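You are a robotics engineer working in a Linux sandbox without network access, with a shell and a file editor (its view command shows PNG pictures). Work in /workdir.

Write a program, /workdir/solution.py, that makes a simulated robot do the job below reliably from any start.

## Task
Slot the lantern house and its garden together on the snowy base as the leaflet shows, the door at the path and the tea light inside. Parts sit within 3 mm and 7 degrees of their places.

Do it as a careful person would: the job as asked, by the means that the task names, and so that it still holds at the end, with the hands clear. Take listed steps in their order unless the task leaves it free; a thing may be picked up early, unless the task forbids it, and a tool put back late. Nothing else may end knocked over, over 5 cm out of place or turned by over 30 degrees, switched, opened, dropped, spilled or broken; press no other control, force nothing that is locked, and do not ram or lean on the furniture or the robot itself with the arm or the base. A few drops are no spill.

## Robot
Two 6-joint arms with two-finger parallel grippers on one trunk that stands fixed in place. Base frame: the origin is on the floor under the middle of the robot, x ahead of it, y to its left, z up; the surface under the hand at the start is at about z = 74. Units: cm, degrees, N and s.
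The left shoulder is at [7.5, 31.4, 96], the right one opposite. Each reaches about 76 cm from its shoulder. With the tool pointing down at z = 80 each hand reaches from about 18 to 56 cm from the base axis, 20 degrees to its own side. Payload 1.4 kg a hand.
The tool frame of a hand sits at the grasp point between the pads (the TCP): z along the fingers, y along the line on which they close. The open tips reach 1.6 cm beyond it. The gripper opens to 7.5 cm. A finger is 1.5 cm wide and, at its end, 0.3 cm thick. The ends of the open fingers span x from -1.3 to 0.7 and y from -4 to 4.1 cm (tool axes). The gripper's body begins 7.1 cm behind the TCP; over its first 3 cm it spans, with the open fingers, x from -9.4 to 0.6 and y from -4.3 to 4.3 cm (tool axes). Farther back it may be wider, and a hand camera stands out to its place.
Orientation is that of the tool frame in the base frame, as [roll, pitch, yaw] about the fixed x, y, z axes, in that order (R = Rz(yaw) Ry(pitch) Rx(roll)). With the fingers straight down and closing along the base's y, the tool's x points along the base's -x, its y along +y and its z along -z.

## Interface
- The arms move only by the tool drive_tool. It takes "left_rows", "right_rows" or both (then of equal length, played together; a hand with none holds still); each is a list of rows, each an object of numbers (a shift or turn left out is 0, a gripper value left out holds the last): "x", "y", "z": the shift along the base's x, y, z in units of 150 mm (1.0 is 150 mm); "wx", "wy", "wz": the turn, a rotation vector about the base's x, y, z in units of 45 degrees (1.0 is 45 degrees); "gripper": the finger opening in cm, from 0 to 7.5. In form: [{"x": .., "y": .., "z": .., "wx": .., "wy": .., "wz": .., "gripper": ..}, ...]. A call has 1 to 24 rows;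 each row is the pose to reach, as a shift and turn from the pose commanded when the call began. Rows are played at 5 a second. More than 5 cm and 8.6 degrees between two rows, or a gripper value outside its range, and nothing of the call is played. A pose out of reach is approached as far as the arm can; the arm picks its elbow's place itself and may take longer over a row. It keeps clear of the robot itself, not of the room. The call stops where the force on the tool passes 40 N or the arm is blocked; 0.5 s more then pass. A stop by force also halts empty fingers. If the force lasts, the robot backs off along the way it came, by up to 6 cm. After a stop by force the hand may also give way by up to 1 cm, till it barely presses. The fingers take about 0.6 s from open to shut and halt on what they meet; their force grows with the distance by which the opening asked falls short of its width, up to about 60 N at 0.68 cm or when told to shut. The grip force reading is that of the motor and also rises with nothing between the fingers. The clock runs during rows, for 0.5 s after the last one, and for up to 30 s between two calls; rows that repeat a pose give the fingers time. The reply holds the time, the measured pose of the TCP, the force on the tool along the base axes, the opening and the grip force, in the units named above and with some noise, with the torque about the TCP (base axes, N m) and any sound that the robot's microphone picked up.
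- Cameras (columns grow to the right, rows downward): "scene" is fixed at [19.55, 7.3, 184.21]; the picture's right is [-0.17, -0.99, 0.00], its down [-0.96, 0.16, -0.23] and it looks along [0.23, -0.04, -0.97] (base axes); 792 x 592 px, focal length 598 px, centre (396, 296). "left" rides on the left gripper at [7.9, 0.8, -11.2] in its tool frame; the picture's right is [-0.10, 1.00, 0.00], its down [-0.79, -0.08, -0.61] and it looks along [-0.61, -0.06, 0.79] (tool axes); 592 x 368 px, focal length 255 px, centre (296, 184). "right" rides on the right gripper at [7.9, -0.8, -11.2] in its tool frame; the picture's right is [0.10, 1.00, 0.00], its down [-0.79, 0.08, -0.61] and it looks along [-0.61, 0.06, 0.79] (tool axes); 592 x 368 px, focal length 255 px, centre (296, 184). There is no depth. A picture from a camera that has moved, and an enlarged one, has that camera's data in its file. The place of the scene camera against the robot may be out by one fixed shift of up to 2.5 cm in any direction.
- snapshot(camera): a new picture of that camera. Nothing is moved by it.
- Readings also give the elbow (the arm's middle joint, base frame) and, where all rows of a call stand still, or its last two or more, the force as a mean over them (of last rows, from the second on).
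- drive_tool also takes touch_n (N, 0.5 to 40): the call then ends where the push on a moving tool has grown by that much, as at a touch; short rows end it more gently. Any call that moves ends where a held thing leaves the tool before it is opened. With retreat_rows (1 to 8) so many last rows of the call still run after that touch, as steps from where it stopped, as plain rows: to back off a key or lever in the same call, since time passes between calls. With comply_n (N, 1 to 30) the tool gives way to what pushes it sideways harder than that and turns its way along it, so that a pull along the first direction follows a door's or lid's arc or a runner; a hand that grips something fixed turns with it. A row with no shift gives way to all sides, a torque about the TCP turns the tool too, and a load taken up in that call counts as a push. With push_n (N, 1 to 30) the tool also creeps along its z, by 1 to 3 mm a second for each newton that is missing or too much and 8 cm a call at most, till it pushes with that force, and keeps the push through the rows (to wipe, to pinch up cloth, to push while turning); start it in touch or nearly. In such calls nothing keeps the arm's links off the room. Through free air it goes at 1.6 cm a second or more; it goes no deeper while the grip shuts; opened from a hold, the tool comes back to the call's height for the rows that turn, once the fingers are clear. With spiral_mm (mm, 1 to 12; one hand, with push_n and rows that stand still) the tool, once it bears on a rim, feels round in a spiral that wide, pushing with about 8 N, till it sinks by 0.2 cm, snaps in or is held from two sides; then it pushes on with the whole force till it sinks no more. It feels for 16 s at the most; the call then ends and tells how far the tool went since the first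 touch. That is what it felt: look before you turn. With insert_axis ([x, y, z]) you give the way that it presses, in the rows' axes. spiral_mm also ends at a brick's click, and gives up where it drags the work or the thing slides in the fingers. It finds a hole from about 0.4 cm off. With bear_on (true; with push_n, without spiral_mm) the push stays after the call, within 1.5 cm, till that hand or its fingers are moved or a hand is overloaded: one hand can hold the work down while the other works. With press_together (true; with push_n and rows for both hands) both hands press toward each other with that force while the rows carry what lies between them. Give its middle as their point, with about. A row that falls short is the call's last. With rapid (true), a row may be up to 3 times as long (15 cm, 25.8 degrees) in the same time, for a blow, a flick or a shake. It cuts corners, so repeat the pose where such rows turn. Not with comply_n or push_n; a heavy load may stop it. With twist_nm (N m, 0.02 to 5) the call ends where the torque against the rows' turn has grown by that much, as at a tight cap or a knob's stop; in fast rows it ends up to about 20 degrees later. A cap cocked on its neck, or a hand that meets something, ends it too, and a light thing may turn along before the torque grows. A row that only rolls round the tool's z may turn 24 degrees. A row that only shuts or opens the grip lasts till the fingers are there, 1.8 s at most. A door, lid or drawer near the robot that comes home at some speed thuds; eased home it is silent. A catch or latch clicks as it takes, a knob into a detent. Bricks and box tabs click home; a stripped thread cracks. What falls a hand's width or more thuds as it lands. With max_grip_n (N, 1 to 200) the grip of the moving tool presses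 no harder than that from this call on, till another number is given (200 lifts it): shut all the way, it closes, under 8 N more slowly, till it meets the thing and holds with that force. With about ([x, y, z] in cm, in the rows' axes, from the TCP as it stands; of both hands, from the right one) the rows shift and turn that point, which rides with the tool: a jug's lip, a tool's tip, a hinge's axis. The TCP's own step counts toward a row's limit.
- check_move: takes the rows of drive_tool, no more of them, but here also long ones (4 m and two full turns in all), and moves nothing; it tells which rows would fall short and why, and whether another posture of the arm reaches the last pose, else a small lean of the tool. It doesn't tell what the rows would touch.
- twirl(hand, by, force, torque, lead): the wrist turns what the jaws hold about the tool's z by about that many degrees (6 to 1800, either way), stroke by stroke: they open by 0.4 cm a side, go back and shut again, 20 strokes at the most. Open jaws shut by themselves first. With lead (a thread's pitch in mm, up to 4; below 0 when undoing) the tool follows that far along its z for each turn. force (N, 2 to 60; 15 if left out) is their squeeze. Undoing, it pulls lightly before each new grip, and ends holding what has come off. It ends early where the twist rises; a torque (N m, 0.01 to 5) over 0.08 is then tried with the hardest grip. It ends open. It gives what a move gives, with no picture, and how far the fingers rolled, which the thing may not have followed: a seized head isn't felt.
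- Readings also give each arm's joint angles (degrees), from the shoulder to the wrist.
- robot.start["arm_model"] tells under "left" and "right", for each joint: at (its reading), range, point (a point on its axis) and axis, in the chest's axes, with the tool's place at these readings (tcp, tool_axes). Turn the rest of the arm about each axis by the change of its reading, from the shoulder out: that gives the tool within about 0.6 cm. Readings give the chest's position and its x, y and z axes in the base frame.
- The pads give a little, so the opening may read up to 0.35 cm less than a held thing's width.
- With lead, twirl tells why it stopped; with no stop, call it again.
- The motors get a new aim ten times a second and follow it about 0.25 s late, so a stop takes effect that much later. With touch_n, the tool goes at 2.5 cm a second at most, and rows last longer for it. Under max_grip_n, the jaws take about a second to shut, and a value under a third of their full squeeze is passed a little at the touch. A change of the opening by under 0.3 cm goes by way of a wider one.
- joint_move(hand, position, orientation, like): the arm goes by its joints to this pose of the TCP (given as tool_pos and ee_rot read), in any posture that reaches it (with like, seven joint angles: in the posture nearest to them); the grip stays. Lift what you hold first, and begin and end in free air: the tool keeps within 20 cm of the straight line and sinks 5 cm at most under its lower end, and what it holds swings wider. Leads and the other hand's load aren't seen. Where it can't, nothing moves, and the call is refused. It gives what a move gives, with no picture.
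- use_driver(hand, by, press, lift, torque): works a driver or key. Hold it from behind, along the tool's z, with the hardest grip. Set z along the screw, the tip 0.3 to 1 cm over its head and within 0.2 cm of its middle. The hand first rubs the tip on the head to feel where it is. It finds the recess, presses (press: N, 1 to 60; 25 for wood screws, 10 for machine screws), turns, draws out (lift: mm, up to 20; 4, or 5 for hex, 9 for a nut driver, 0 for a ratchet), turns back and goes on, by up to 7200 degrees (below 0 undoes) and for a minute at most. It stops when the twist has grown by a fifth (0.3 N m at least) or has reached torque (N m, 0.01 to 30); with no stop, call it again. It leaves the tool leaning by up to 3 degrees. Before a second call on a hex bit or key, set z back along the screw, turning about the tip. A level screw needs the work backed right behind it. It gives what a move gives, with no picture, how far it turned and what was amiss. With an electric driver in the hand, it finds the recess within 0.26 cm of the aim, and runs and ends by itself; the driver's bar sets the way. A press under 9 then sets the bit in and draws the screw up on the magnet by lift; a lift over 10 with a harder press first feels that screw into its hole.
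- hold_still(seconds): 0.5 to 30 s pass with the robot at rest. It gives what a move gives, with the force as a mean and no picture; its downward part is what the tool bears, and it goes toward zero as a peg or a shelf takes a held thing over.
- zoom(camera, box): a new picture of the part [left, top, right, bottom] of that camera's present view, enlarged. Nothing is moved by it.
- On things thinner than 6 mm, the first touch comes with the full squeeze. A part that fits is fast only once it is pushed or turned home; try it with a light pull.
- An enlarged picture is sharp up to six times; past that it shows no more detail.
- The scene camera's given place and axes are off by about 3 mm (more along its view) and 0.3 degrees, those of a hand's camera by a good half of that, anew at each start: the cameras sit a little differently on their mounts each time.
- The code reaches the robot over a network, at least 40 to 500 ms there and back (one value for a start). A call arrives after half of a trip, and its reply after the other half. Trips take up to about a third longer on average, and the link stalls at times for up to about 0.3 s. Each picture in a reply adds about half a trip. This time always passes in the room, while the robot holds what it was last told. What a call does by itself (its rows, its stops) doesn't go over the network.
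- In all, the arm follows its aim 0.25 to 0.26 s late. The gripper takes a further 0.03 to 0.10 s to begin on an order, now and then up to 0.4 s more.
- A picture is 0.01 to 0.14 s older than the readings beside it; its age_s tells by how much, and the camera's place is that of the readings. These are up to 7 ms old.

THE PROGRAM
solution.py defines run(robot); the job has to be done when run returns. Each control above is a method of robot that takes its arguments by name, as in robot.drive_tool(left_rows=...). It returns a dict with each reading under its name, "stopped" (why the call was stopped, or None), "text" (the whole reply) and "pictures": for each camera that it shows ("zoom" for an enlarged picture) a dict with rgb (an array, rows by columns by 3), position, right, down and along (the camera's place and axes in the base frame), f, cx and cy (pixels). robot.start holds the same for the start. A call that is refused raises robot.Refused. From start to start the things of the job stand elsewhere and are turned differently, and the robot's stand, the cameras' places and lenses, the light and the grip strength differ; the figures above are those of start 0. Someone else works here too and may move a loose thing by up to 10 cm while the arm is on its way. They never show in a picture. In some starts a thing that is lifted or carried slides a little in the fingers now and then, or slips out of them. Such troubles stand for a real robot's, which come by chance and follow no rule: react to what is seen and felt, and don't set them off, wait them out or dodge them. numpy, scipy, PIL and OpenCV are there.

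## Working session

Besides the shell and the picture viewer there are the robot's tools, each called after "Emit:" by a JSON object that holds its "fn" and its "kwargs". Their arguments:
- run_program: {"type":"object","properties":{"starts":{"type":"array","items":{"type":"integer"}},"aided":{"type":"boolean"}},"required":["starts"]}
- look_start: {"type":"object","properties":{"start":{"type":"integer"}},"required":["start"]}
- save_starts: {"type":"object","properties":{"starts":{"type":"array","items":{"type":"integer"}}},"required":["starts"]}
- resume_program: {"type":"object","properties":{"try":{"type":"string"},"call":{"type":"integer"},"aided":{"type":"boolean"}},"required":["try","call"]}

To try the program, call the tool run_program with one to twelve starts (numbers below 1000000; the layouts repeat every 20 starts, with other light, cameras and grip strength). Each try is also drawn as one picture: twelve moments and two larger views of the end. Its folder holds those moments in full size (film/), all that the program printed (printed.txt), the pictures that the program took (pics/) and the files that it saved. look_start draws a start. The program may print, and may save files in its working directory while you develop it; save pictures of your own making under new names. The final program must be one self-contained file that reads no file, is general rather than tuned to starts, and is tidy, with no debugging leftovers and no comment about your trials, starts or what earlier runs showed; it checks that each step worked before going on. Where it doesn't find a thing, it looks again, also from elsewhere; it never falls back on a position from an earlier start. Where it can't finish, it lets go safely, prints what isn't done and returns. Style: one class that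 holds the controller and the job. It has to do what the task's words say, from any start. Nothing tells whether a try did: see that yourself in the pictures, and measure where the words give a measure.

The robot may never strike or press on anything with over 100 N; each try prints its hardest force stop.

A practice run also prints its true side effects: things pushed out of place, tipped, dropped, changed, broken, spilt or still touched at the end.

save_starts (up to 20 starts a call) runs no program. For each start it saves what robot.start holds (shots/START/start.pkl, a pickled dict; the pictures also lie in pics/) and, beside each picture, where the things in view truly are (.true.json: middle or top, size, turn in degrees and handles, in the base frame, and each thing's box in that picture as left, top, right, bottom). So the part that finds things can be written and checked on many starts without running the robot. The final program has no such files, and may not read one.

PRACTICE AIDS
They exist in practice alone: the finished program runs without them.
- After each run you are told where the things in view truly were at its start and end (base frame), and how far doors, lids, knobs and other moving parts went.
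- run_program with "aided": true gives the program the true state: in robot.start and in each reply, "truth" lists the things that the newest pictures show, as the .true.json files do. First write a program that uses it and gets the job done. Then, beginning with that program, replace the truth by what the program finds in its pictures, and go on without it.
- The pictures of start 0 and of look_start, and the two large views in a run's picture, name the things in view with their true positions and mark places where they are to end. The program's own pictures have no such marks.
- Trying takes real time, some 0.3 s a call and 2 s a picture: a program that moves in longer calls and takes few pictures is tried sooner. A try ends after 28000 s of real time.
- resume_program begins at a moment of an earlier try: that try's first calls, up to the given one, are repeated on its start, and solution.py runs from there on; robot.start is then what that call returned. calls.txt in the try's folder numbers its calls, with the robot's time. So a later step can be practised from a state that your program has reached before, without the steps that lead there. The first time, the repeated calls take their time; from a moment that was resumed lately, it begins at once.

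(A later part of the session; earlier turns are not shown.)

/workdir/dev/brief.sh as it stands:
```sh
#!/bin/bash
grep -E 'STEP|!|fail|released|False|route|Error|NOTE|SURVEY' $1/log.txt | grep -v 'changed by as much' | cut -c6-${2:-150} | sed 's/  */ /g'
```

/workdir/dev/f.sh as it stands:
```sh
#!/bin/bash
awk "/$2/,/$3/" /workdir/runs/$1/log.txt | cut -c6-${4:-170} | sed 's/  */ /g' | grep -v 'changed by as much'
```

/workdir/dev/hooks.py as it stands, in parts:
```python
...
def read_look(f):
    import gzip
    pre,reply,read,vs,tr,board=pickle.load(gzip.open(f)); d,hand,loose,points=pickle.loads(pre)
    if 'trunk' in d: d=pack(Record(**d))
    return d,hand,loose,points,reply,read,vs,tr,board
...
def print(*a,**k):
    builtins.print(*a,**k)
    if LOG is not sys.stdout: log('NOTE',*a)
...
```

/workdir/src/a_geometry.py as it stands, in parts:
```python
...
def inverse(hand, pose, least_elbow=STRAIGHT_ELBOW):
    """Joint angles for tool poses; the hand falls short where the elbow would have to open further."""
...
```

Emit:
{"fn": "run_program", "kwargs": {"starts": [166,189,172,161,162,164,167,168,170,171,173,177], "aided": true}}

```text
start 166: the program ran to its end; ended at 1316 s after 932 calls; force stops 0; side effects: none; picture: runs/039_start166/film.png
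truly, at the start (base frame, cm): snowy base middle [40.1, 10.8, 76.2], turned 5.0 degrees; battery tea light middle [55.4, 37.9, 76.6], turned 137.0 degrees; door wall middle [29.7, 29.7, 78.2], turned -89.0 degrees; window wall middle [35.2, 29.8, 78.2], turned -89.0 degrees; gable wall middle [33.3, -8.2, 79.5], turned 1.0 degrees; gable wall middle [33.4, -13.4, 79.5], turned 1.0 degrees; folded roof middle [46.8, -4.1, 78.3], turned -179.0 degrees; chimney middle [60.4, 13.0, 76.0], turned -113.0 degrees; tabbed tree half middle [40.7, 34.4, 78.8], turned -89.0 degrees; pointed tree half middle [31.5, -19.0, 79.0], turned 1.0 degrees; tabbed tree half middle [40.8, 25.9, 78.8], turned -89.0 degrees; pointed tree half middle [40.0, -18.8, 79.0], turned 1.0 degrees; picket fence middle [46.7, 34.0, 76.8], turned -89.0 degrees; snowman middle [46.8, 25.5, 78.1], turned -89.0 degrees; teal project board middle [42.1, 8.4, 74.9], turned -89.0 degrees
truly, at the end (base frame, cm): snowy base middle [36.0, 4.6, 76.2], turned -15.0 degrees; battery tea light middle [36.6, 7.0, 78.8], turned 79.0 degrees; door wall middle [35.9, 4.3, 79.4], turned 165.0 degrees; window wall middle [37.4, 9.7, 79.4], turned -15.0 degrees; gable wall middle [33.2, 8.0, 81.7], turned 75.0 degrees; gable wall middle [40.2, 6.1, 81.7], turned 75.0 degrees; folded roof middle [36.6, 7.1, 85.1], turned -15.0 degrees; chimney middle [38.6, 6.5, 87.7], turned 165.0 degrees; tabbed tree half middle [43.8, 1.4, 80.0], turned 165.0 degrees; pointed tree half middle [43.8, 1.4, 81.2], turned 75.0 degrees; tabbed tree half middle [28.9, 10.2, 80.0], turned -15.0 degrees; pointed tree half middle [28.8, 10.2, 81.2], turned 75.0 degrees; picket fence middle [29.5, 0.3, 78.1], turned 166.0 degrees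; snowman middle [37.5, -1.6, 79.3], turned -15.0 degrees
the roof is not where it was; looking round
The lantern house and its garden are built.

start 189: the program ran to its end; ended at 1217 s after 975 calls; force stops 0; side effects: none; picture: runs/039_start189/film.png
truly, at the start (base frame, cm): snowy base middle [62.0, 10.7, 76.2], turned 91.0 degrees; battery tea light middle [64.4, 37.6, 76.6], turned 113.0 degrees; door wall middle [40.1, 29.4, 78.2], turned -86.0 degrees; window wall middle [45.6, 29.7, 78.2], turned -86.0 degrees; gable wall middle [45.4, -8.4, 79.5], turned 4.0 degrees; gable wall middle [45.8, -13.6, 79.5], turned 4.0 degrees; folded roof middle [63.8, -10.9, 78.3], turned 104.0 degrees; chimney middle [44.8, 20.5, 76.9], turned -23.0 degrees; tabbed tree half middle [50.8, 34.6, 78.8], turned -86.0 degrees; pointed tree half middle [44.1, -19.2, 79.0], turned 4.0 degrees; tabbed tree half middle [51.3, 26.1, 78.8], turned -86.0 degrees; pointed tree half middle [52.6, -18.6, 79.0], turned 4.0 degrees; picket fence middle [56.8, 34.4, 76.8], turned -86.0 degrees; snowman middle [57.3, 26.0, 78.1], turned -86.0 degrees
truly, at the end (base frame, cm): snowy base middle [47.1, 10.5, 76.2], turned -56.0 degrees; battery tea light middle [49.3, 11.9, 78.8], turned 112.0 degrees; door wall middle [47.0, 10.4, 79.4], turned -56.0 degrees; window wall middle [51.6, 13.5, 79.4], turned -56.0 degrees; gable wall middle [47.3, 14.9, 81.7], turned 34.0 degrees; gable wall middle [51.3, 8.9, 81.7], turned 34.0 degrees; folded roof middle [49.3, 11.9, 85.1], turned -56.0 degrees; chimney middle [50.4, 10.2, 87.7], turned -56.0 degrees; tabbed tree half middle [50.8, 3.0, 80.0], turned 124.0 degrees; pointed tree half middle [50.8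, 3.0, 81.2], turned 34.0 degrees; tabbed tree half middle [45.5, 19.4, 80.0], turned -56.0 degrees; pointed tree half middle [45.5, 19.4, 81.2], turned 34.0 degrees; picket fence middle [39.4, 11.6, 78.1], turned -56.0 degrees; snowman middle [44.2, 4.9, 79.3], turned -56.0 degrees
The lantern house and its garden are built.

start 172: the program ran to its end; ended at 958 s after 915 calls; force stops 0; side effects: none; picture: runs/039_start172/film.png
truly, at the start (base frame, cm): snowy base middle [35.5, 0.3, 76.2], turned 172.0 degrees; battery tea light middle [52.9, 18.6, 76.6], turned 173.0 degrees; door wall middle [28.8, 27.0, 78.2], turned -95.0 degrees; window wall middle [34.3, 26.6, 78.2], turned -95.0 degrees; gable wall middle [28.6, -11.1, 79.5], turned -5.0 degrees; gable wall middle [28.1, -16.3, 79.5], turned -5.0 degrees; folded roof middle [45.8, -18.6, 78.3], turned -95.0 degrees; chimney middle [24.6, -29.3, 75.3], turned 174.0 degrees; tabbed tree half middle [40.2, 30.6, 78.8], turned -95.0 degrees; pointed tree half middle [25.7, -21.6, 79.0], turned -5.0 degrees; tabbed tree half middle [39.4, 22.1, 78.8], turned -95.0 degrees; pointed tree half middle [34.1, -22.3, 79.0], turned -5.0 degrees; picket fence middle [46.1, 29.6, 76.8], turned -95.0 degrees; snowman middle [45.4, 21.1, 78.1], turned -95.0 degrees; teal project board middle [38.9, 4.6, 74.9], turned -95.0 degrees; lantern house leaflet middle [71.7, -2.4, 87.3], turned -94.0 degrees
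truly, at the end (base frame, cm): snowy base middle [35.5, 0.3, 76.2], turned 172.0 degrees; battery tea light middle [35.1, -2.2, 78.8], turned 152.0 degrees; door wall middle [35.5, 0.5, 79.4], turned -8.0 degrees; window wall middle [34.7, -5.0, 79.4], turned -8.0 degrees; gable wall middle [38.7, -2.8, 81.7], turned 82.0 degrees; gable wall middle [31.5, -1.8, 81.7], turned 82.0 degrees; folded roof middle [35.2, -2.3, 85.1], turned 172.0 degrees; chimney middle [33.2, -2.0, 87.7], turned -8.0 degrees; tabbed tree half middle [27.4, 2.7, 80.0], turned 172.0 degrees; pointed tree half middle [27.4, 2.7, 81.2], turned 82.0 degrees; tabbed tree half middle [43.1, -4.4, 80.0], turned -8.0 degrees; pointed tree half middle [43.1, -4.4, 81.2], turned 82.0 degrees; picket fence middle [41.4, 5.3, 78.1], turned 172.0 degrees; snowman middle [33.3, 6.3, 79.3], turned 172.0 degrees
The lantern house and its garden are built.

start 161: the program ran to its end; ended at 1104 s after 853 calls; force stops 0; side effects: none; picture: runs/039_start161/film.png
truly, at the start (base frame, cm): snowy base middle [47.6, -0.2, 76.2], turned 177.0 degrees; battery tea light middle [61.5, 29.2, 76.3], turned 117.0 degrees; door wall middle [33.4, 24.3, 78.2], turned -91.0 degrees; window wall middle [38.9, 24.3, 78.2], turned -91.0 degrees; gable wall middle [35.9, -13.7, 79.5], turned -1.0 degrees; gable wall middle [35.8, -18.9, 79.5], turned -1.0 degrees; folded roof middle [52.0, -25.3, 78.3], turned 92.0 degrees; chimney middle [56.1, 11.8, 76.9], turned 30.0 degrees; tabbed tree half middle [44.4, 28.7, 78.8], turned -91.0 degrees; pointed tree half middle [33.8, -24.4, 79.0], turned -1.0 degrees; tabbed tree half middle [44.3, 20.2, 78.8], turned -91.0 degrees; pointed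 tree half middle [42.3, -24.5, 79.0], turned -1.0 degrees; picket fence middle [50.4, 28.1, 76.8], turned -91.0 degrees; snowman middle [50.3, 19.7, 78.1], turned -91.0 degrees; teal project board middle [45.1, 2.7, 74.9], turned -91.0 degrees
truly, at the end (base frame, cm): snowy base middle [37.2, 2.7, 76.2], turned 119.0 degrees; door wall middle [37.4, 2.8, 79.4], turned -61.0 degrees; window wall middle [32.6, 0.1, 79.4], turned -61.0 degrees; gable wall middle [36.8, -1.7, 81.7], turned 29.0 degrees; gable wall middle [33.3, 4.6, 81.7], turned 29.0 degrees; folded roof middle [35.0, 1.4, 85.1], turned 119.0 degrees; chimney middle [34.1, 3.2, 87.7], turned -61.0 degrees; tabbed tree half middle [34.2, 10.6, 80.0], turned -62.0 degrees; pointed tree half middle [34.2, 10.6, 81.2], turned 29.0 degrees; tabbed tree half middle [38.2, -6.3, 80.0], turned -61.0 degrees; pointed tree half middle [38.2, -6.3, 81.2], turned 29.0 degrees; picket fence middle [44.8, 0.9, 78.1], turned -61.0 degrees; snowman middle [40.6, 8.1, 79.3], turned 119.0 degrees
the base is not where it was; looking round
The lantern house and its garden are built.

start 162: the program ran to its end; ended at 1099 s after 841 calls; force stops 0; side effects: none; picture: runs/039_start162/film.png
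truly, at the start (base frame, cm): snowy base middle [42.2, 1.9, 76.2], turned 46.0 degrees; battery tea light middle [49.6, 24.0, 76.6], turned -143.0 degrees; door wall middle [27.9, 23.8, 78.2], turned -89.0 degrees; window wall middle [33.4, 23.9, 78.2], turned -89.0 degrees; gable wall middle [31.4, -14.1, 79.5], turned 1.0 degrees; gable wall middle [31.5, -19.3, 79.5], turned 1.0 degrees; folded roof middle [50.1, -28.6, 77.9], turned -140.0 degrees; chimney middle [21.2, 0.0, 76.0], turned -116.0 degrees; tabbed tree half middle [38.8, 28.5, 78.8], turned -89.0 degrees; pointed tree half middle [29.6, -24.8, 79.0], turned 1.0 degrees; tabbed tree half middle [38.9, 20.0, 78.8], turned -89.0 degrees; pointed tree half middle [38.1, -24.7, 79.0], turned 1.0 degrees; picket fence middle [44.8, 28.1, 76.8], turned -89.0 degrees; snowman middle [44.9, 19.6, 78.1], turned -89.0 degrees; teal project board middle [40.2, 2.5, 74.9], turned -89.0 degrees; lantern house leaflet middle [69.3, 8.7, 87.3], turned -97.0 degrees
truly, at the end (base frame, cm): snowy base middle [34.2, -1.5, 76.2], turned -28.0 degrees; battery tea light middle [35.4, 0.7, 78.8], turned 173.0 degrees; door wall middle [34.1, -1.7, 79.4], turned -29.0 degrees; window wall middle [36.8, 3.2, 79.4], turned -29.0 degrees; gable wall middle [32.3, 2.5, 81.7], turned 62.0 degrees; gable wall middle [38.6, -1.0, 81.7], turned 62.0 degrees; folded roof middle [35.5, 0.7, 85.1], turned -29.0 degrees; chimney middle [37.2, -0.2, 87.7], turned -29.0 degrees; tabbed tree half middle [40.9, -6.4, 80.0], turned -28.0 degrees; pointed tree half middle [40.9, -6.4, 81.2], turned 62.0 degrees; tabbed tree half middle [28.5, 5.5, 80.0], turned -29.0 degrees; pointed tree half middle [28.5, 5.5, 81.2], turned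 62.0 degrees; picket fence middle [26.9, -4.1, 78.1], turned -28.0 degrees; snowman middle [34.2, -7.8, 79.3], turned -28.0 degrees
The lantern house and its garden are built.

start 164: the program ran to its end; ended at 947 s after 785 calls; force stops 0; side effects: none; picture: runs/039_start164/film.png
truly, at the start (base frame, cm): snowy base middle [43.5, 9.4, 76.2], turned 94.0 degrees; battery tea light middle [58.0, 12.1, 76.6], turned -76.0 degrees; door wall middle [36.2, 29.3, 78.2], turned -91.0 degrees; window wall middle [41.7, 29.2, 78.2], turned -91.0 degrees; gable wall middle [38.4, -8.8, 79.5], turned -1.0 degrees; gable wall middle [38.3, -14.0, 79.5], turned -1.0 degrees; folded roof middle [44.1, -28.6, 77.9], turned -127.0 degrees; chimney middle [58.6, 18.1, 76.9], turned -43.0 degrees; tabbed tree half middle [47.3, 33.6, 78.8], turned -91.0 degrees; pointed tree half middle [36.2, -19.4, 79.0], turned -1.0 degrees; tabbed tree half middle [47.1, 25.1, 78.8], turned -91.0 degrees; pointed tree half middle [44.7, -19.6, 79.0], turned -1.0 degrees; picket fence middle [53.3, 32.9, 76.8], turned -91.0 degrees; snowman middle [53.1, 24.5, 78.1], turned -91.0 degrees; teal project board middle [47.7, 7.5, 74.9], turned -91.0 degrees
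truly, at the end (base frame, cm): snowy base middle [39.6, 7.8, 76.2], turned 119.0 degrees; battery tea light middle [37.5, 6.6, 78.8], turned -121.0 degrees; door wall middle [39.9, 8.0, 79.4], turned -61.0 degrees; window wall middle [35.0, 5.2, 79.4], turned 119.0 degrees; gable wall middle [39.2, 3.4, 81.7], turned 29.0 degrees; gable wall middle [35.8, 9.8, 81.7], turned 29.0 degrees; folded roof middle [37.5, 6.6, 85.1], turned 119.0 degrees; chimney middle [36.5, 8.4, 87.7], turned -61.0 degrees; tabbed tree half middle [36.7, 15.8, 80.0], turned 119.0 degrees; pointed tree half middle [36.7, 15.8, 81.2], turned 29.0 degrees; tabbed tree half middle [40.6, -1.1, 80.0], turned -61.0 degrees; pointed tree half middle [40.6, -1.1, 81.2], turned 29.0 degrees; picket fence middle [47.2, 6.1, 78.1], turned 119.0 degrees; snowman middle [43.1, 13.2, 79.3], turned 119.0 degrees
The lantern house and its garden are built.

start 167: the program ran to its end; ended at 921 s after 813 calls; force stops 0; side effects: none; picture: runs/039_start167/film.png
truly, at the start (base frame, cm): snowy base middle [45.7, 12.8, 76.2], turned 96.0 degrees; battery tea light middle [51.3, 34.7, 76.6], turned 57.0 degrees; door wall middle [27.5, 33.5, 78.2], turned -90.0 degrees; window wall middle [33.0, 33.5, 78.2], turned -90.0 degrees; gable wall middle [30.5, -4.5, 79.5], turned 0.0 degrees; gable wall middle [30.5, -9.7, 79.5], turned 0.0 degrees; folded roof middle [31.6, -23.9, 77.9], turned -164.0 degrees; chimney middle [43.8, -26.7, 76.0], turned -129.0 degrees; tabbed tree half middle [38.5, 38.0, 78.8], turned -90.0 degrees; pointed tree half middle [28.5, -15.2, 79.0], turned 0.0 degrees; tabbed tree half middle [38.5, 29.5, 78.8], turned -90.0 degrees; pointed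 tree half middle [37.0, -15.2, 79.0], turned 0.0 degrees; picket fence middle [44.5, 37.5, 76.8], turned -90.0 degrees; snowman middle [44.5, 29.0, 78.1], turned -90.0 degrees; teal project board middle [39.5, 12.0, 74.9], turned -90.0 degrees
truly, at the end (base frame, cm): snowy base middle [31.5, 10.0, 76.2], turned 90.0 degrees; battery tea light middle [28.9, 10.0, 78.8], turned 128.0 degrees; door wall middle [31.8, 9.9, 79.4], turned 90.0 degrees; window wall middle [26.2, 10.0, 79.4], turned 90.0 degrees; gable wall middle [29.0, 6.3, 81.7], turned 0.0 degrees; gable wall middle [29.0, 13.6, 81.7], turned 0.0 degrees; folded roof middle [29.0, 10.1, 85.1], turned 90.0 degrees; chimney middle [29.0, 12.1, 87.7], turned -90.0 degrees; tabbed tree half middle [32.7, 18.2, 80.0], turned -91.0 degrees; pointed tree half middle [32.6, 18.2, 81.2], turned -180.0 degrees; tabbed tree half middle [28.0, 1.7, 80.0], turned -90.0 degrees; pointed tree half middle [28.0, 1.7, 81.2], turned 0.0 degrees; picket fence middle [37.3, 4.8, 78.1], turned 89.0 degrees; snowman middle [37.1, 13.0, 79.3], turned 90.0 degrees
The lantern house and its garden are built.

start 168: the program ran to its end; ended at 940 s after 818 calls; force stops 0; side effects: none; picture: runs/039_start168/film.png
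truly, at the start (base frame, cm): snowy base middle [43.5, 17.0, 76.2], turned -90.0 degrees; battery tea light middle [61.0, 43.8, 76.2], turned -84.0 degrees; door wall middle [32.5, 38.5, 78.2], turned -90.0 degrees; window wall middle [38.0, 38.5, 78.2], turned -90.0 degrees; gable wall middle [35.5, 0.5, 79.5], turned 0.0 degrees; gable wall middle [35.5, -4.7, 79.5], turned 0.0 degrees; folded roof middle [38.8, -18.7, 77.9], turned -175.0 degrees; chimney middle [56.6, 27.7, 76.9], turned 110.0 degrees; tabbed tree half middle [43.5, 43.0, 78.8], turned -90.0 degrees; pointed tree half middle [33.5, -10.2, 79.0], turned 0.0 degrees; tabbed tree half middle [43.5, 34.5, 78.8], turned -90.0 degrees; pointed tree half middle [42.0, -10.2, 79.0], turned 0.0 degrees; picket fence middle [49.5, 42.5, 76.8], turned -90.0 degrees; snowman middle [49.5, 34.0, 78.1], turned -90.0 degrees; teal project board middle [44.5, 17.0, 74.9], turned -90.0 degrees
truly, at the end (base frame, cm): snowy base middle [40.9, 16.9, 76.2], turned -116.0 degrees; battery tea light middle [43.2, 15.8, 78.8], turned -83.0 degrees; door wall middle [40.6, 17.1, 79.4], turned -116.0 degrees; window wall middle [45.6, 14.6, 79.4], turned -116.0 degrees; gable wall middle [44.7, 19.0, 81.7], turned -26.0 degrees; gable wall middle [41.5, 12.6, 81.7], turned -26.0 degrees; folded roof middle [43.2, 15.9, 85.1], turned -116.0 degrees; chimney middle [42.3, 14.1, 87.7], turned -116.0 degrees; tabbed tree half middle [36.2, 10.0, 80.0], turned 64.0 degrees; pointed tree half middle [36.1, 10.0, 81.2], turned -26.0 degrees; tabbed tree half middle [47.7, 22.8, 80.0], turned -116.0 degrees; pointed tree half middle [47.7, 22.8, 81.2], turned -26.0 degrees; picket fence middle [38.0, 24.1, 78.1],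 turned -116.0 degrees; snowman middle [34.5, 16.7, 79.3], turned -116.0 degrees; teal project board middle [44.5, 17.0, 74.9], turned -90.0 degrees
the base slipped out of the fingers; looking round
The lantern house and its garden are built.

start 170: the program ran to its end; ended at 846 s after 736 calls; force stops 0; side effects: none; picture: runs/039_start170/film.png
truly, at the start (base frame, cm): snowy base middle [34.5, 12.1, 76.2], turned 19.0 degrees; battery tea light middle [52.4, 15.7, 76.6], turned 118.0 degrees; door wall middle [26.5, 33.5, 78.2], turned -89.0 degrees; window wall middle [32.0, 33.6, 78.2], turned -89.0 degrees; gable wall middle [30.1, -4.5, 79.5], turned 1.0 degrees; gable wall middle [30.2, -9.7, 79.5], turned 1.0 degrees; folded roof middle [41.8, -23.5, 77.9], turned -58.0 degrees; chimney middle [59.3, -12.8, 76.0], turned 92.0 degrees; tabbed tree half middle [37.5, 38.1, 78.8], turned -89.0 degrees; pointed tree half middle [28.2, -15.2, 79.0], turned 1.0 degrees; tabbed tree half middle [37.6, 29.6, 78.8], turned -89.0 degrees; pointed tree half middle [36.7, -15.1, 79.0], turned 1.0 degrees; picket fence middle [43.5, 37.7, 76.8], turned -89.0 degrees; snowman middle [43.6, 29.2, 78.1], turned -89.0 degrees; teal project board middle [38.8, 12.2, 74.9], turned -89.0 degrees
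truly, at the end (base frame, cm): snowy base middle [34.5, 12.1, 76.2], turned 19.0 degrees; battery tea light middle [33.7, 14.5, 78.8], turned -115.0 degrees; door wall middle [34.7, 11.8, 79.4], turned -161.0 degrees; window wall middle [32.8, 17.1, 79.4], turned -161.0 degrees; gable wall middle [30.3, 13.3, 81.7], turned -71.0 degrees; gable wall middle [37.1, 15.6, 81.7], turned -71.0 degrees; folded roof middle [33.7, 14.5, 85.1], turned 19.0 degrees; chimney middle [35.7, 15.1, 87.7], turned -161.0 degrees; tabbed tree half middle [42.8, 13.6, 80.0], turned -161.0 degrees; pointed tree half middle [42.8, 13.6, 81.2], turned 109.0 degrees; tabbed tree half middle [25.6, 12.8, 80.0], turned -161.0 degrees; pointed tree half middle [25.6, 12.8, 81.2], turned 109.0 degrees; picket fence middle [31.5, 4.9, 78.1], turned -161.0 degrees; snowman middle [39.2, 7.7, 79.3], turned 19.0 degrees
The lantern house and its garden are built.

start 171: the program ran to its end; ended at 951 s after 878 calls; force stops 0; side effects: none; picture: runs/039_start171/film.png
truly, at the start (base frame, cm): snowy base middle [33.5, 9.4, 76.1], turned -170.0 degrees; battery tea light middle [53.9, 33.6, 76.6], turned -7.0 degrees; door wall middle [28.3, 34.0, 78.2], turned -88.0 degrees; window wall middle [33.8, 34.2, 78.2], turned -88.0 degrees; gable wall middle [32.6, -3.8, 79.5], turned 2.0 degrees; gable wall middle [32.8, -9.0, 79.5], turned 2.0 degrees; folded roof middle [44.5, -22.1, 77.9], turned 117.0 degrees; chimney middle [54.2, -13.6, 76.9], turned 156.0 degrees; tabbed tree half middle [39.1, 38.9, 78.8], turned -88.0 degrees; pointed tree half middle [31.0, -14.6, 79.0], turned 2.0 degrees; tabbed tree half middle [39.4, 30.4, 78.8], turned -88.0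 degrees; pointed tree half middle [39.5, -14.3, 79.0], turned 2.0 degrees; picket fence middle [45.1, 38.6, 76.8], turned -88.0 degrees; snowman middle [45.4, 30.2, 78.1], turned -88.0 degrees; teal project board middle [41.0, 13.0, 74.9], turned -88.0 degrees; lantern house leaflet middle [72.4, 14.9, 87.3], turned -93.0 degrees
truly, at the end (base frame, cm): snowy base middle [33.5, 9.4, 76.1], turned -170.0 degrees; door wall middle [33.4, 9.7, 79.3], turned -169.0 degrees; window wall middle [34.4, 4.2, 79.3], turned -169.0 degrees; gable wall middle [37.4, 7.6, 81.6], turned -80.0 degrees; gable wall middle [30.3, 6.2, 81.6], turned 101.0 degrees; folded roof middle [33.8, 6.9, 85.0], turned -169.0 degrees; chimney middle [31.9, 6.6, 87.6], turned -169.0 degrees; tabbed tree half middle [25.1, 9.1, 79.8], turned -170.0 degrees; pointed tree half middle [25.1, 9.1, 81.0], turned 100.0 degrees; tabbed tree half middle [42.2, 7.4, 80.0], turned -170.0 degrees; pointed tree half middle [42.2, 7.3, 81.2], turned 100.0 degrees; picket fence middle [37.6, 16.0, 78.0], turned -170.0 degrees; snowman middle [29.5, 14.4, 79.1], turned -170.0 degrees
The lantern house and its garden are built.

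start 173: the program ran to its end; ended at 1116 s after 838 calls; force stops 0; side effects: none; picture: runs/039_start173/film.png
truly, at the start (base frame, cm): snowy base middle [52.7, 0.4, 76.2], turned 135.0 degrees; battery tea light middle [63.6, 26.8, 76.6], turned -144.0 degrees; door wall middle [37.5, 23.5, 78.2], turned -90.0 degrees; window wall middle [43.0, 23.5, 78.2], turned -90.0 degrees; gable wall middle [40.5, -14.5, 79.5], turned 0.0 degrees; gable wall middle [40.5, -19.7, 79.5], turned 0.0 degrees; folded roof middle [43.7, -32.3, 78.0], turned -92.0 degrees; chimney middle [36.3, -7.7, 76.9], turned -38.0 degrees; tabbed tree half middle [48.5, 28.0, 78.8], turned -90.0 degrees; pointed tree half middle [38.5, -25.2, 79.0], turned 0.0 degrees; tabbed tree half middle [48.5, 19.5, 78.8], turned -90.0 degrees; pointed tree half middle [47.0, -25.2, 79.0], turned 0.0 degrees; picket fence middle [54.5, 27.5, 76.8], turned -90.0 degrees; snowman middle [54.5, 19.0, 78.1], turned -90.0 degrees
truly, at the end (base frame, cm): snowy base middle [41.3, 3.9, 76.2], turned 135.0 degrees; battery tea light middle [39.6, 2.1, 78.8], turned -120.0 degrees; door wall middle [41.5, 4.2, 79.4], turned -45.0 degrees; window wall middle [37.6, 0.2, 79.4], turned -45.0 degrees; gable wall middle [42.1, -0.3, 81.7], turned 45.0 degrees; gable wall middle [37.0, 4.7, 81.7], turned 45.0 degrees; folded roof middle [39.6, 2.2, 85.1], turned 135.0 degrees; chimney middle [38.1, 3.6, 87.7], turned -45.0 degrees; tabbed tree half middle [36.3, 10.7, 80.0], turned -45.0 degrees; pointed tree half middle [36.3, 10.7, 81.2], turned 45.0 degrees; tabbed tree half middle [44.7, -4.5, 80.0], turned -45.0 degrees; pointed tree half middle [44.7, -4.4, 81.2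], turned 45.0 degrees; picket fence middle [49.1, 4.3, 78.1], turned -45.0 degrees; snowman middle [43.1, 10.0, 79.3], turned 135.0 degrees
The lantern house and its garden are built.

start 177: the program ran to its end; ended at 1267 s after 957 calls; force stops 0; side effects: none; picture: runs/039_start177/film.png
truly, at the start (base frame, cm): snowy base middle [52.1, 9.0, 76.2], turned 93.0 degrees; battery tea light middle [64.0, 22.3, 76.6], turned 35.0 degrees; door wall middle [40.3, 33.4, 78.2], turned -88.0 degrees; window wall middle [45.8, 33.6, 78.2], turned -88.0 degrees; gable wall middle [44.9, -4.4, 79.5], turned 2.0 degrees; gable wall middle [45.1, -9.6, 79.5], turned 2.0 degrees; folded roof middle [63.0, -17.6, 77.9], turned -147.0 degrees; chimney middle [70.7, 7.1, 76.0], turned 136.0 degrees; tabbed tree half middle [51.2, 38.4, 78.8], turned -88.0 degrees; pointed tree half middle [43.3, -15.2, 79.0], turned 2.0 degrees; tabbed tree half middle [51.5, 29.9, 78.8], turned -88.0 degrees; pointed tree half middle [51.8, -14.9, 79.0], turned 2.0 degrees; picket fence middle [57.2, 38.1, 76.8], turned -88.0 degrees; snowman middle [57.5, 29.6, 78.1], turned -88.0 degrees; teal project board middle [53.2, 12.4, 74.9], turned -88.0 degrees
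truly, at the end (base frame, cm): snowy base middle [44.9, 12.3, 76.2], turned 77.0 degrees; battery tea light middle [42.5, 12.9, 78.8], turned -15.0 degrees; door wall middle [45.2, 12.2, 79.4], turned 77.0 degrees; window wall middle [39.8, 13.5, 79.4], turned 77.0 degrees; gable wall middle [41.7, 9.4, 81.7], turned -14.0 degrees; gable wall middle [43.3, 16.4, 81.7], turned -13.0 degrees; folded roof middle [42.5, 12.8, 85.1], turned 77.0 degrees; chimney middle [42.9, 14.7, 87.7], turned 77.0 degrees; tabbed tree half middle [48.0, 20.1, 80.0], turned 76.0 degrees; pointed tree half middle [48.0, 20.0, 81.2], turned -14.0 degrees; tabbed tree half middle [39.6, 5.0, 80.0], turned 77.0 degrees; pointed tree half middle [39.6, 5.0, 81.2], turned -13.0 degrees; picket fence middle [49.3, 5.9, 78.1], turned -103.0 degrees; snowman middle [50.9, 14.0, 79.3], turned 77.0 degrees
the roof is not where it was; looking round
the roof is not where it was; looking round
the roof is not where it was; looking round
the roof is not where it was; looking round
The lantern house and its garden are built.
```

```bash
cd /workdir; cp -r src src_v10; ls runs/039_start177 | grep -v "^l[0-9]"; bash dev/brief.sh runs/039_start177 140 | grep -E "roof|NOTE|chimney" | head -30; grep -B6 "NOTE the roof" runs/039_start177/log.txt | cut -c6-170 | sed 's/  */ /g' | head -40; export OMP_NUM_THREADS=1; python3 dev/moved.py $(cd runs; ls -d 039*) | head -50
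```

```text
calls.txt
film
film.png
log.txt
pics
printed.txt
solution.py
c34 released roof [-26.68 -11.77 -7.18 -2.47 -5.7 119.31] 0.96/387 not seated
c36 released chimney [-21.88 -16.08 -5.8 3.71 3.85 -75.85] 0.93/97 not seated
c328 STEP roof board right 4.7 [ -0.3 0. 5.4 61.56 -0. 169.14] w 0.3 [ -3. -39. -0.9 -0. -0. -90. ]
c391 STEP roof base right 2.2 [ -0.3 0. 5.4 0. -30. 0. ] w 0.3
c454 released roof [ 0.13 -0.05 0. -0.14 0.03 -0.62] 0.84/393 SITS
c454 STEP chimney roof left 13.7 [ -0.5 0. 3.35 78.91 -0. 161.78] w 2.6
c488 released roof [ 0.36 -0.09 0. -0.12 0.02 -0.9 ] 0.86/373 not seated
c488 NOTE the roof is not where it was; looking round
c496 STEP chimney roof left 2.5 [ -0.56 0. 3.73 81.63 0.42 160.08] w 2.6
c509 released roof [ 0.35 -0.05 0. -0.23 -0. -0.63] 0.92/407 not seated
c509 NOTE the roof is not where it was; looking round
c516 STEP chimney roof left 2.5 [ -0.67 0. 3.73 81.96 0.66 159.58] w 2.6
c524 released roof [ 0.3 -0.05 0. -0.15 0.04 -0.47] 0.87/388 not seated
c524 NOTE the roof is not where it was; looking round
c532 STEP chimney roof left 2.4 [ -0.58 0. 3.74 80.5 0.78 160.29] w 2.6
c545 released roof [ 0.34 -0.04 0. -0.23 -0.03 -0.52] 0.92/400 not seated
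c545 NOTE the roof is not where it was; looking round
c554 STEP chimney roof left 2.6 [ -0.68 0. 3.75 82.16 0.6 159.47] w 2.6
c593 released roof [ 0.02 -0.04 0. -0.18 0.16 -0.55] 0.91/417 SITS
c593 released chimney [ 0.02 -0.01 0. 0.23 -1.57 0.68] 0.92/114 SITS
c957 NOTE The lantern house and its garden are built.
c482 roof 0.68/130 [ 0.13 -0.02 0. 0.36 0.5 -1.31] err [ 0.08 0.15 -0.01] yaw 72.3/73.6 tilt 0.6/0
c482 chimney 0.64/102 [-0. -0.1 -0.24 -0.04 0.92 0.12] err [-0. 0.27 -0.05] yaw 73.5/72.6 tilt 0.9/0
c488 look left True [ 0.04 0.08 -0.06 -0.11 -0.01 0.37] board 0.93/381
c488 roof 0.86/373 [ 0.13 0.06 0. -0.35 -0.51 1.71] err [ 0.04 0.26 -0.01] yaw 74.0/73.6 tilt 0.1/0
c488 base 1.00/6 [ 0.03 0.1 0. -0. -0. 1.52] err [-0.09 0.09 0.05] yaw 74.9/74.6 tilt 0.0/0
c488 released roof [ 0.36 -0.09 0. -0.12 0.02 -0.9 ] 0.86/373 not seated
c488 NOTE the roof is not where it was; looking round

c506 chimney 0.71/245 [ 0.18 -0. 0.03 0.04 -0.92 0.14] err [-0.01 0.29 -0.1 ] yaw 72.6/71.6 tilt 0.4/1
c506 hover [-0.47 0.01 -0.4 1.3 0.45 0.64]
c509 look left True [ 0.06 0. 0.02 -0.02 0.01 0.04] board 0.91/379
c509 roof 0.92/407 [ 0.04 -0. 0. -0.12 -0.05 -0.07] err [ 0.04 0.29 -0.01] yaw 73.9/73.6 tilt 0.2/0
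c509 base 1.00/7 [-0.02 -0.02 0. -0. 0. 0.07] err [-0.04 0.11 0.05] yaw 74.6/74.6 tilt 0.0/0
c509 released roof [ 0.35 -0.05 0. -0.23 -0. -0.63] 0.92/407 not seated
c509 NOTE the roof is not where it was; looking round

c519 roof 0.83/120 [ 0.09 -0.02 -0. -0.15 0.79 -1.17] err [ 0.03 0.16 -0.01] yaw 73.0/73.6 tilt 0.6/0
c519 chimney 0.66/104 [ 0.06 -0.02 -0.1 -0.25 0.91 -0.01] err [-0.12 0.23 -0.01] yaw 73.9/73.6 tilt 0.4/1
c524 look left True [ 0.03 0.04 0.05 -0.03 0.05 0.26] board 0.93/393
c524 roof 0.87/388 [ 0.12 0.05 0. 0.1 -0.46 1.07] err [ 0.02 0.27 -0.01] yaw 74.0/73.6 tilt 0.2/0
c524 base 1.00/6 [ 0.06 0.03 0. 0. -0. 1.03] err [-0.06 0.12 0.05] yaw 74.5/74.6 tilt 0.0/0
c524 released roof [ 0.3 -0.05 0. -0.15 0.04 -0.47] 0.87/388 not seated
c524 NOTE the roof is not where it was; looking round

c542 chimney 0.72/227 [ 0.25 -0.01 0.05 -0.13 -1.9 0.07] err [-0. 0.24 -0.05] yaw 72.8/72.6 tilt 1.4/1
c542 hover [-0.52 -0. -0.44 1.04 1.43 0.67]
c545 look left True [ 0.05 0.02 -0. 0. 0. 0.11] board 0.91/384
c545 roof 0.92/400 [ 0.06 -0.01 0. -0.09 -0.07 -0.06] err [ 0.05 0.31 -0.01] yaw 74.0/73.6 tilt 0.2/0
c545 base 1.00/7 [-0.01 -0.02 0. -0. 0. -0.04] err [-0.02 0.12 0.05] yaw 74.5/74.6 tilt 0.0/0
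c545 released roof [ 0.34 -0.04 0. -0.23 -0.03 -0.52] 0.92/400 not seated
c545 NOTE the roof is not where it was; looking round
== 039_start161
== 039_start162
== 039_start164
 c756 [fence] snowman [0.2 0.1 0. ] yaw 0.0 tilt -3
== 039_start166
== 039_start167
== 039_start168
== 039_start170
== 039_start171
== 039_start172
== 039_start173
== 039_start177
 c548 [chimney] folded roof [ 0.  -0.3  0.1] yaw 0.0 tilt 0
== 039_start189
```

```bash
cd /workdir; export OMP_NUM_THREADS=1; cat > /tmp/j.py <<'EOF'
import sys; sys.path.insert(0,'/workdir/dev')
from off import *
import glob
for f in sorted(glob.glob('/workdir/runs/039_start177/l*.pk')):
    n=int(f.split('/l')[-1][:-3])
    if not 450<=n<=595: continue
    d,hand,loose,points,reply,read,vs,tr,board=read_look(f)
    r=tr['folded roof'][0]; b=tr['snowy base'][0]; c=tr['chimney'][0]
    print(n,hand,r['centre'],r['yaw'],r['tilt'],b['centre'],c['centre'],inverse('left',d['arms'][0]['read']))
EOF
python3 /tmp/j.py; bash dev/f.sh 039_start177 "c532 STEP" "c593 +released chimney" 150 | cut -c1-130
```

```text
452 right [42.5, 13.0, 85.1] 76.0 0 [44.9, 12.3, 76.2] [70.7, 7.1, 76.0] [-37.37  -7.82 115.54  69.6   46.22 -87.31]
454 left [42.5, 13.0, 85.1] 76.0 0 [44.9, 12.3, 76.2] [70.7, 7.1, 76.0] [-37.37  -7.82 115.54  69.6   46.22 -87.31]
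462 left [42.5, 13.0, 85.1] 76.0 0 [44.9, 12.3, 76.2] [70.7, 7.1, 76.0] [ 15.52  73.93  29.78  26.19  68.16 -17.7 ]
466 left [42.5, 13.0, 85.1] 76.0 0 [44.9, 12.3, 76.2] [70.7, 7.1, 76.0] [ 15.41  74.82  39.37  14.98  67.67 -17.43]
469 left [42.5, 13.0, 85.1] 76.0 0 [44.9, 12.3, 76.2] [70.7, 7.1, 76.0] [ 15.04  74.12  41.65  12.3   67.14 -17.6 ]
473 left [42.5, 13.0, 85.1] 76.0 0 [44.9, 12.3, 76.2] [70.7, 7.1, 76.0] [ 15.05  75.32  42.49  10.44  67.27 -17.5 ]
482 left [42.5, 13.0, 85.1] 76.0 0 [44.9, 12.3, 76.2] [43.4, 14.9, 95.7] [   5.18   31.85   71.03   87.8    36.9  -105.22]
488 left [42.5, 13.0, 85.1] 76.0 0 [44.9, 12.3, 76.2] [43.1, 15.1, 90.7] [   5.33   33.98   79.32   79.77   37.27 -106.63]
492 left [42.5, 13.0, 85.1] 76.0 0 [44.9, 12.3, 76.2] [29.8, 1.6, 95.4] [ 51.58  17.89  82.26  69.56 107.73  65.86]
494 left [42.5, 13.0, 85.1] 76.0 0 [44.9, 12.3, 76.2] [29.8, 1.6, 95.4] [ 51.5   17.75  82.54  69.46 107.87  65.85]
496 left [42.5, 13.0, 85.1] 76.0 0 [44.9, 12.3, 76.2] [24.4, 21.5, 97.2] [ 22.89  -0.45 102.47  79.38  89.76   6.77]
499 left [42.5, 13.0, 85.1] 76.0 0 [44.9, 12.3, 76.2] [42.9, 14.9, 96.0] [   6.02   30.91   71.23   87.49   37.79 -102.59]
504 left [42.5, 13.0, 85.1] 76.0 0 [44.9, 12.3, 76.2] [43.0, 15.0, 90.7] [   5.6    32.91   80.6    78.39   37.69 -105.9 ]
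506 right [42.5, 13.0, 85.1] 76.0 0 [44.9, 12.3, 76.2] [43.0, 15.0, 90.7] [   5.58   32.93   80.64   78.38   37.69 -105.97]
509 left [42.5, 13.0, 85.1] 76.0 0 [44.9, 12.3, 76.2] [43.0, 15.0, 89.9] [   5.41   31.95   83.73   74.44   37.19 -104.13]
512 left [42.5, 13.0, 85.1] 76.0 0 [44.9, 12.3, 76.2] [29.9, 14.2, 95.5] [ 33.8   -4.49 108.13  55.21  89.66   1.25]
514 left [42.5, 13.0, 85.1] 76.0 0 [44.9, 12.3, 76.2] [29.9, 14.2, 95.5] [ 33.72  -4.5  108.21  55.05  89.66   1.13]
516 left [42.5, 13.0, 85.1] 76.0 0 [44.9, 12.3, 76.2] [24.6, 21.1, 97.5] [ 27.43   0.5  100.95  80.05  89.81  -4.98]
519 left [42.5, 13.0, 85.1] 76.0 0 [44.9, 12.3, 76.2] [42.9, 14.9, 95.9] [   5.92   30.51   71.96   87.32   37.52 -103.31]
524 left [42.5, 13.0, 85.1] 76.0 0 [44.9, 12.3, 76.2] [43.0, 15.0, 90.6] [   5.55   32.28   81.74   77.07   37.62 -105.46]
528 left [42.5, 13.0, 85.1] 76.0 0 [44.9, 12.3, 76.2] [29.9, 1.4, 95.4] [ 51.6   18.68  81.15  70.2  107.91  66.29]
530 left [42.5, 13.0, 85.1] 76.0 0 [44.9, 12.3, 76.2] [29.9, 1.4, 95.4] [ 51.58  18.34  81.66  69.91 108.08  66.16]
532 left [42.5, 13.0, 85.1] 76.0 0 [44.9, 12.3, 76.2] [23.5, 24.2, 97.9] [ 23.02  -4.25 104.65  81.3   90.2  -12.39]
535 left [42.5, 13.0, 85.1] 76.0 0 [44.9, 12.3, 76.2] [42.9, 15.0, 96.0] [   6.23   30.5    71.36   87.43   38.55 -102.48]
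540 left [42.5, 13.0, 85.1] 76.0 0 [44.9, 12.3, 76.2] [43.0, 15.1, 90.7] [   5.82   32.2    81.15   77.42   38.39 -104.94]
542 right [42.5, 13.0, 85.1] 76.0 0 [44.9, 12.3, 76.2] [43.0, 15.1, 90.7] [   5.89   32.22   81.08   77.53   38.39 -104.96]
545 left [42.5, 13.0, 85.1] 76.0 0 [44.9, 12.3, 76.2] [43.0, 15.0, 89.9] [   5.56   32.21   83.27   74.94   37.4  -104.38]
548 left [42.5, 12.7, 85.2] 76.0 0 [44.9, 12.3, 76.2] [30.1, 25.9, 95.5] [  9.76 -13.55 115.8   57.06  86.99  -7.58]
550 left [42.5, 12.7, 85.2] 76.0 0 [44.9, 12.3, 76.2] [30.1, 25.9, 95.5] [  9.62 -13.61 115.98  56.8   86.89  -7.7 ]
554 left [42.5, 12.7, 85.2] 76.0 0 [44.9, 12.3, 76.2] [21.9, 21.4, 97.8] [ 24.74  -5.84 106.25  80.28  89.15  10.97]
557 left [42.5, 12.7, 85.2] 76.0 0 [44.9, 12.3, 76.2] [42.9, 14.5, 96.0] [   6.37   30.     72.78   86.15   36.82 -103.5 ]
562 left [42.5, 12.7, 85.2] 76.0 0 [44.9, 12.3, 76.2] [42.9, 14.7, 90.6] [   6.     32.75   81.09   77.78   37.48 -105.68]
564 right [42.5, 12.7, 85.2] 76.0 0 [44.9, 12.3, 76.2] [42.9, 14.7, 90.6] [   6.     32.77   80.99   77.88   37.42 -105.75]
567 left [42.5, 12.7, 85.2] 76.0 0 [44.9, 12.3, 76.2] [43.0, 14.8, 89.9] [   5.95   31.65   83.67   73.94   37.49 -103.06]
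569 right [42.5, 12.7, 85.2] 76.0 0 [44.9, 12.3, 76.2] [43.0, 14.8, 89.9] [   5.97   31.58   83.9    73.49   37.47 -102.72]
572 left [42.5, 12.7, 85.2] 76.0 0 [44.9, 12.3, 76.2] [42.9, 14.7, 90.1] [   5.99   31.33   84.27   73.44   37.27 -102.75]
574 right [42.5, 12.7, 85.2] 76.0 0 [44.9, 12.3, 76.2] [42.9, 14.7, 90.1] [   5.96   31.37   84.08   73.83   37.31 -103.03]
577 left [42.5, 12.7, 85.2] 76.0 0 [44.9, 12.3, 76.2] [43.1, 14.8, 90.3] [   6.28   31.01   84.06   73.36   37.6  -102.41]
579 right [42.5, 12.7, 85.2] 76.0 0 [44.9, 12.3, 76.2] [43.1, 14.8, 90.3] [   6.32   31.08   83.98   73.4    37.58 -102.47]
582 left [42.5, 12.7, 85.2] 76.0 0 [44.9, 12.3, 76.2] [42.9, 14.7, 90.1] [   6.54   31.62   83.54   73.81   37.77 -102.08]
584 right [42.5, 12.7, 85.2] 76.0 0 [44.9, 12.3, 76.2] [42.9, 14.7, 90.1] [   6.55   31.54   83.69   73.68   37.84 -102.01]
591 left [42.5, 12.7, 85.1] 76.0 0 [44.9, 12.3, 76.2] [42.9, 14.7, 87.7] [   6.59   31.84   85.24   71.52   38.   -101.81]
593 right [42.5, 12.7, 85.1] 76.0 0 [44.9, 12.3, 76.2] [42.9, 14.7, 87.7] [   6.53   31.83   85.08   71.67   38.   -101.86]
c532 STEP chimney roof left 2.4 [ -0.58 0. 3.74 80.5 0.78 160.29] w 2.6
c535 look left True [ 0.15 -0. -0.11 -0.18 0.13 0.32] board 0.98/284
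c535 roof 0.85/129 [ 0.09 -0.01 -0. -0.29 0.76 -0.99] err [ 0.03 0.16 -0.01] yaw 73.1/73.6 tilt 0.5/0
c535 chimney 0.64/104 [ 0.12 -0.03 -0.08 -0.33 0.57 -0.07] err [-0.12 0.16 -0.08] yaw 73.8/73.6 tilt 0.5/2
c540 look left True [ 0.01 0.05 0.02 -0.03 -0.03 0.27] board 0.94/413
c540 roof 0.85/366 [ 0.11 0.02 0. 0.01 -0.43 0.95] err [ 0.03 0.26 -0.01] yaw 74.0/73.6 tilt 0.1/0
c540 base 1.00/8 [ 0.06 -0.02 0. -0. -0. 0.99] err [-0.04 0.14 0.05] yaw 74.5/74.6 tilt 0.0/0
c542 look right True [ 0.04 0.01 -0.09 0.23 0.2 0.21] board 0.89/777
c542 chimney 0.72/227 [ 0.25 -0.01 0.05 -0.13 -1.9 0.07] err [-0. 0.24 -0.05] yaw 72.8/72.6 tilt 1.4/1
c542 hover [-0.52 -0. -0.44 1.04 1.43 0.67]
c545 look left True [ 0.05 0.02 -0. 0. 0. 0.11] board 0.91/384
c545 roof 0.92/400 [ 0.06 -0.01 0. -0.09 -0.07 -0.06] err [ 0.05 0.31 -0.01] yaw 74.0/73.6 tilt 0.2/0
c545 base 1.00/7 [-0.01 -0.02 0. -0. 0. -0.04] err [-0.02 0.12 0.05] yaw 74.5/74.6 tilt 0.0/0
c545 released roof [ 0.34 -0.04 0. -0.23 -0.03 -0.52] 0.92/400 not seated
c545 NOTE the roof is not where it was; looking round
c545 SURVEY 2
c548 look left True [-0.01 0.05 -0.04 0.02 -0.28 -0.2 ] board 0.87/487
c548 base 0.80/99 [-0.07 0.05 0. -0. 0. -0.19] err [-0.09 0.07 0.05] yaw 74.3/74.6 tilt 0.0/0
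c550 look left True [ 0.03 -0. 0.04 -0.04 -0.07 -0.02] board 0.93/1037
c550 roof 0.89/326 [-0.2 -0.17 0. -1.13 0.04 -0.22] err [-0.07 0.03 -0.11] yaw 74.1/73.6 tilt 1.1/0
c554 look left True [-0.14 0.07 -0.07 -0.17 -0.29 -0.2 ] board 0.85/341
c554 base 0.86/44 [-0.04 -0.04 0. 0. 0. -0.09] err [-0.06 0.02 0.05] yaw 74.2/74.6 tilt 0.0/0
c554 STEP chimney roof left 2.6 [ -0.68 0. 3.75 82.16 0.6 159.47] w 2.6
c557 look left True [ 0.17 -0.07 -0.11 -0.04 0.19 0.27] board 0.98/198
c557 roof 0.74/106 [ 0.17 0.08 0. 0.89 0.51 -1.29] err [-0.01 0.19 -0.11] yaw 72.7/73.6 tilt 0.6/0
c557 chimney 0.69/104 [ 0.05 0.05 -0.1 -0.18 0.85 -0.15] err [-0.12 0.17 -0.07] yaw 73.4/72.6 tilt 1.1/1
c562 look left True [ 0.02 0.07 0.01 -0.1 -0.09 0.29] board 0.94/408
c562 roof 0.88/364 [ 0.14 0.06 0. 0.07 -0.53 1.52] err [-0.02 0.31 -0.11] yaw 74.2/73.6 tilt 0.2/0
c562 base 1.00/5 [ 0.02 0.06 0. -0. 0. 1.25] err [-0.09 0.16 0.05] yaw 74.4/74.6 tilt 0.0/0
c564 look right True [ 0.01 0. -0.09 0.14 0.13 0.1 ] board 0.87/794
c564 chimney 0.74/231 [ 0.17 -0.01 0.04 -0.06 -0.73 0.02] err [ 0.02 0.3 -0.06] yaw 72.4/71.6 tilt 0.1/0
c564 hover [-0.42 0. -0.36 1.5 -0.06 0.99]
c567 look left True [ 0.14 -0.01 0.11 -0.06 0.05 -0.08] board 0.90/388
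c567 roof 0.93/408 [ 0.02 -0. 0. -0.05 0.04 -0.04] err [-0.02 0.33 -0.11] yaw 74.2/73.6 tilt 0.2/0
c567 base 1.00/7 [ 0.02 -0.02 0. -0. 0. 0.16] err [-0.07 0.18 0.05] yaw 74.5/74.6 tilt 0.0/0
c569 look right True [-0.03 0.01 -0.01 0. 0.06 0.01] board 0.86/790
c569 chimney 0.78/267 [-0.05 -0.01 0.02 -0.01 0.21 0.04] err [ 0.02 0.24 -0.06] yaw 74.2/73.6 tilt 0.3/1
c569 hover [ 0.16 0.07 0.04 0.02 0.26 -0.01]
c572 look left True [-0.05 -0. -0.06 0.08 -0.03 0.17] board 0.91/386
c572 roof 0.90/409 [ 0.03 -0. 0. -0. -0.08 -0.04] err [-0.01 0.35 -0.11] yaw 74.1/73.6 tilt 0.2/0
c572 base 1.00/7 [-0.03 -0.02 0. -0. 0. -0.06] err [-0.06 0.14 0.05] yaw 74.5/74.6 tilt 0.0/0
c574 look right True [-0.03 0.02 -0. -0. 0.06 -0.01] board 0.85/775
c574 chimney 0.70/267 [ 0.05 -0. 0.02 -0.08 0.63 0.15] err [ 0. 0.37 -0.1 ] yaw 74.2/73.6 tilt 0.7/1
c574 hover [ 0.05 -0.07 -0.08 -0.1 -0.68 0.07]
c577 look left True [ 0.04 0.08 -0.11 -0.22 0.01 0.02] board 0.91/387
c577 roof 0.89/400 [-0.05 -0.03 -0. -0.02 -0.05 0.01] err [ 0. 0.3 -0.11] yaw 74.1/73.6 tilt 0.2/0
c577 base 1.00/7 [-0.05 -0.04 -0. -0. 0. 0.01] err [-0.03 0.08 0.05] yaw 74.5/74.6 tilt 0.0/0
c579 look right True [-0.01 -0.04 0.01 -0.15 0.01 -0.04] board 0.86/780
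c579 chimney 0.73/258 [-0.03 -0. -0. -0.07 -0.01 -0.02] err [-0.03 0.2 -0.11] yaw 74.3/73.6 tilt 0.9/1
c579 hover [-0.09 0.07 -0.19 -0.48 -0.32 0.37]
c582 look left True [ 0.04 -0.01 -0.03 -0.09 0.03 -0. ] board 0.92/391
c582 roof 0.90/406 [ 0.02 0.02 0. -0.01 0.04 0.01] err [-0.01 0.33 -0.11] yaw 74.1/73.6 tilt 0.2/0
c582 base 1.00/7 [ 0.02 0.02 0. -0. 0. 0.02] err [-0.04 0.11 0.05] yaw 74.5/74.6 tilt 0.0/0
c584 look right True [-0.01 0.03 -0.01 -0.03 0.02 0.01] board 0.87/794
c584 chimney 0.68/245 [-0.01 0. -0. 0.06 -0.14 0.11] err [ 0.05 0.25 -0.11] yaw 74.4/73.6 tilt 0.1/1
c586 feel left 0.05 F [0.0, -0.6, 0.8]
c587 feel left 0.05 F [-0.3, 0.0, 0.0]
c591 look left True [ 0.03 0.07 -0.2 -0.24 0.06 0.08] board 0.86/366
c591 roof 0.95/476 [-0.13 0.05 0. 0.07 0.19 0.15] err [-0.09 0.23 -0.01] yaw 74.3/73.6 tilt 0.2/0
c591 base 1.00/10 [-0.06 0.03 -0. 0. 0. 0.34] err [-0.09 0.06 0.05] yaw 74.8/74.6 tilt 0.0/0
c591 chimney 0.73/160 [-0.18 0.03 -0. 0.09 2.78 1.68] err [-0.01 0.21 -0.02] yaw 75.8/73.6 tilt 2.8/0
c593 look right True [ 0.06 0.09 0.03 0.01 -0.06 0.08] board 0.84/527
c593 chimney 0.92/114 [ 0.08 0.01 0. 0.17 -4.17 -0.84] err [-0.03 0.14 -0.02] yaw 75.0/73.6 tilt 1.4/0
c593 released roof [ 0.02 -0.04 0. -0.18 0.16 -0.55] 0.91/417 SITS
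c593 released chimney [ 0.02 -0.01 0. 0.23 -1.57 0.68] 0.92/114 SITS
```

```bash
cd /workdir; for r in runs/03[679]_start*; do echo "$(basename $r | cut -c1-3,10-) $(grep -E 'released roof|FINAL roof' $r/log.txt | sed 's/  */ /g; s/\[ /[/' | awk '{v=substr($5,2); if (v<1 && v>-1) printf "%s%s,%s%s ", ($3=="FINAL"?"| ":""), v, $6, ($NF=="seated"?"X":"")}')"; done
```

```text
036132 -12.81,14.75X 0.01,-0.09 0.,-0.1 | 0.06,-0.07 
036133 -16.63,26.56X 0.11,-0.04 0.07,-0.04 
036136 -13.98,29.07X 0.04,0.01 0.28,-0.06X | 0.17,-0.01 
036137 -26.75,-11.8X 0.08,-0.02 | 0.03,0. 
036138 0.01,0.06 
036139 
036141 -5.31,22.16X 
036143 
036144 -37.64,-0.02X 
036146 0.,-0.03 0.01,0. 
036149 -21.51,-3.66X 
036154 -29.21,0.76X 
037155 
037156 -13.94,29.05X | 0.01,-0.09 
037157 -26.74,-11.49X 0.03,-0.02 0.13,-0.04 | 0.04,-0.03 
037158 0.01,0. 0.02,0.02 | 0.,0. 
037160 0.,-0.06 
037163 0.03,-0.08 
037165 0.06,0.01 
037166 
037169 -21.3,-3.44X 0.04,0.03 0.09,0.04 | 0.11,0.05 
037172 -12.79,14.7X 0.03,-0.04 | 0.03,0.13 
037174 -29.29,0.73X 0.02,-0.02 0.,-0.06 
037189 -21.47,-3.6X 0.,0.03 
039161 -5.49,22.15X 0.02,-0.01 
039162 -16.31,-28.89X 0.04,-0.04 0.02,-0.01 | 0.11,0.05 
039164 -37.62,-0.2X 0.06,-0.02 
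039166 
039167 -34.71,15.52X 0.09,0.01 0.12,-0.01 | 0.1,0. 
039168 
039170 -4.28,-38.42X | 0.02,0.03 
039171 -5.44,30.18X 0.07,0.01 | 0.14,0.01 
039172 -12.75,14.77X 
039173 -16.61,26.61X 0.,-0.04 0.01,-0.01 
039177 -26.68,-11.77X 0.13,-0.05 0.36,-0.09X 0.35,-0.05X 0.3,-0.05X 0.34,-0.04X 0.02,-0.04 
039189 -21.32,-3.45X 0.05,0.03 | 0.07,0.11 
```

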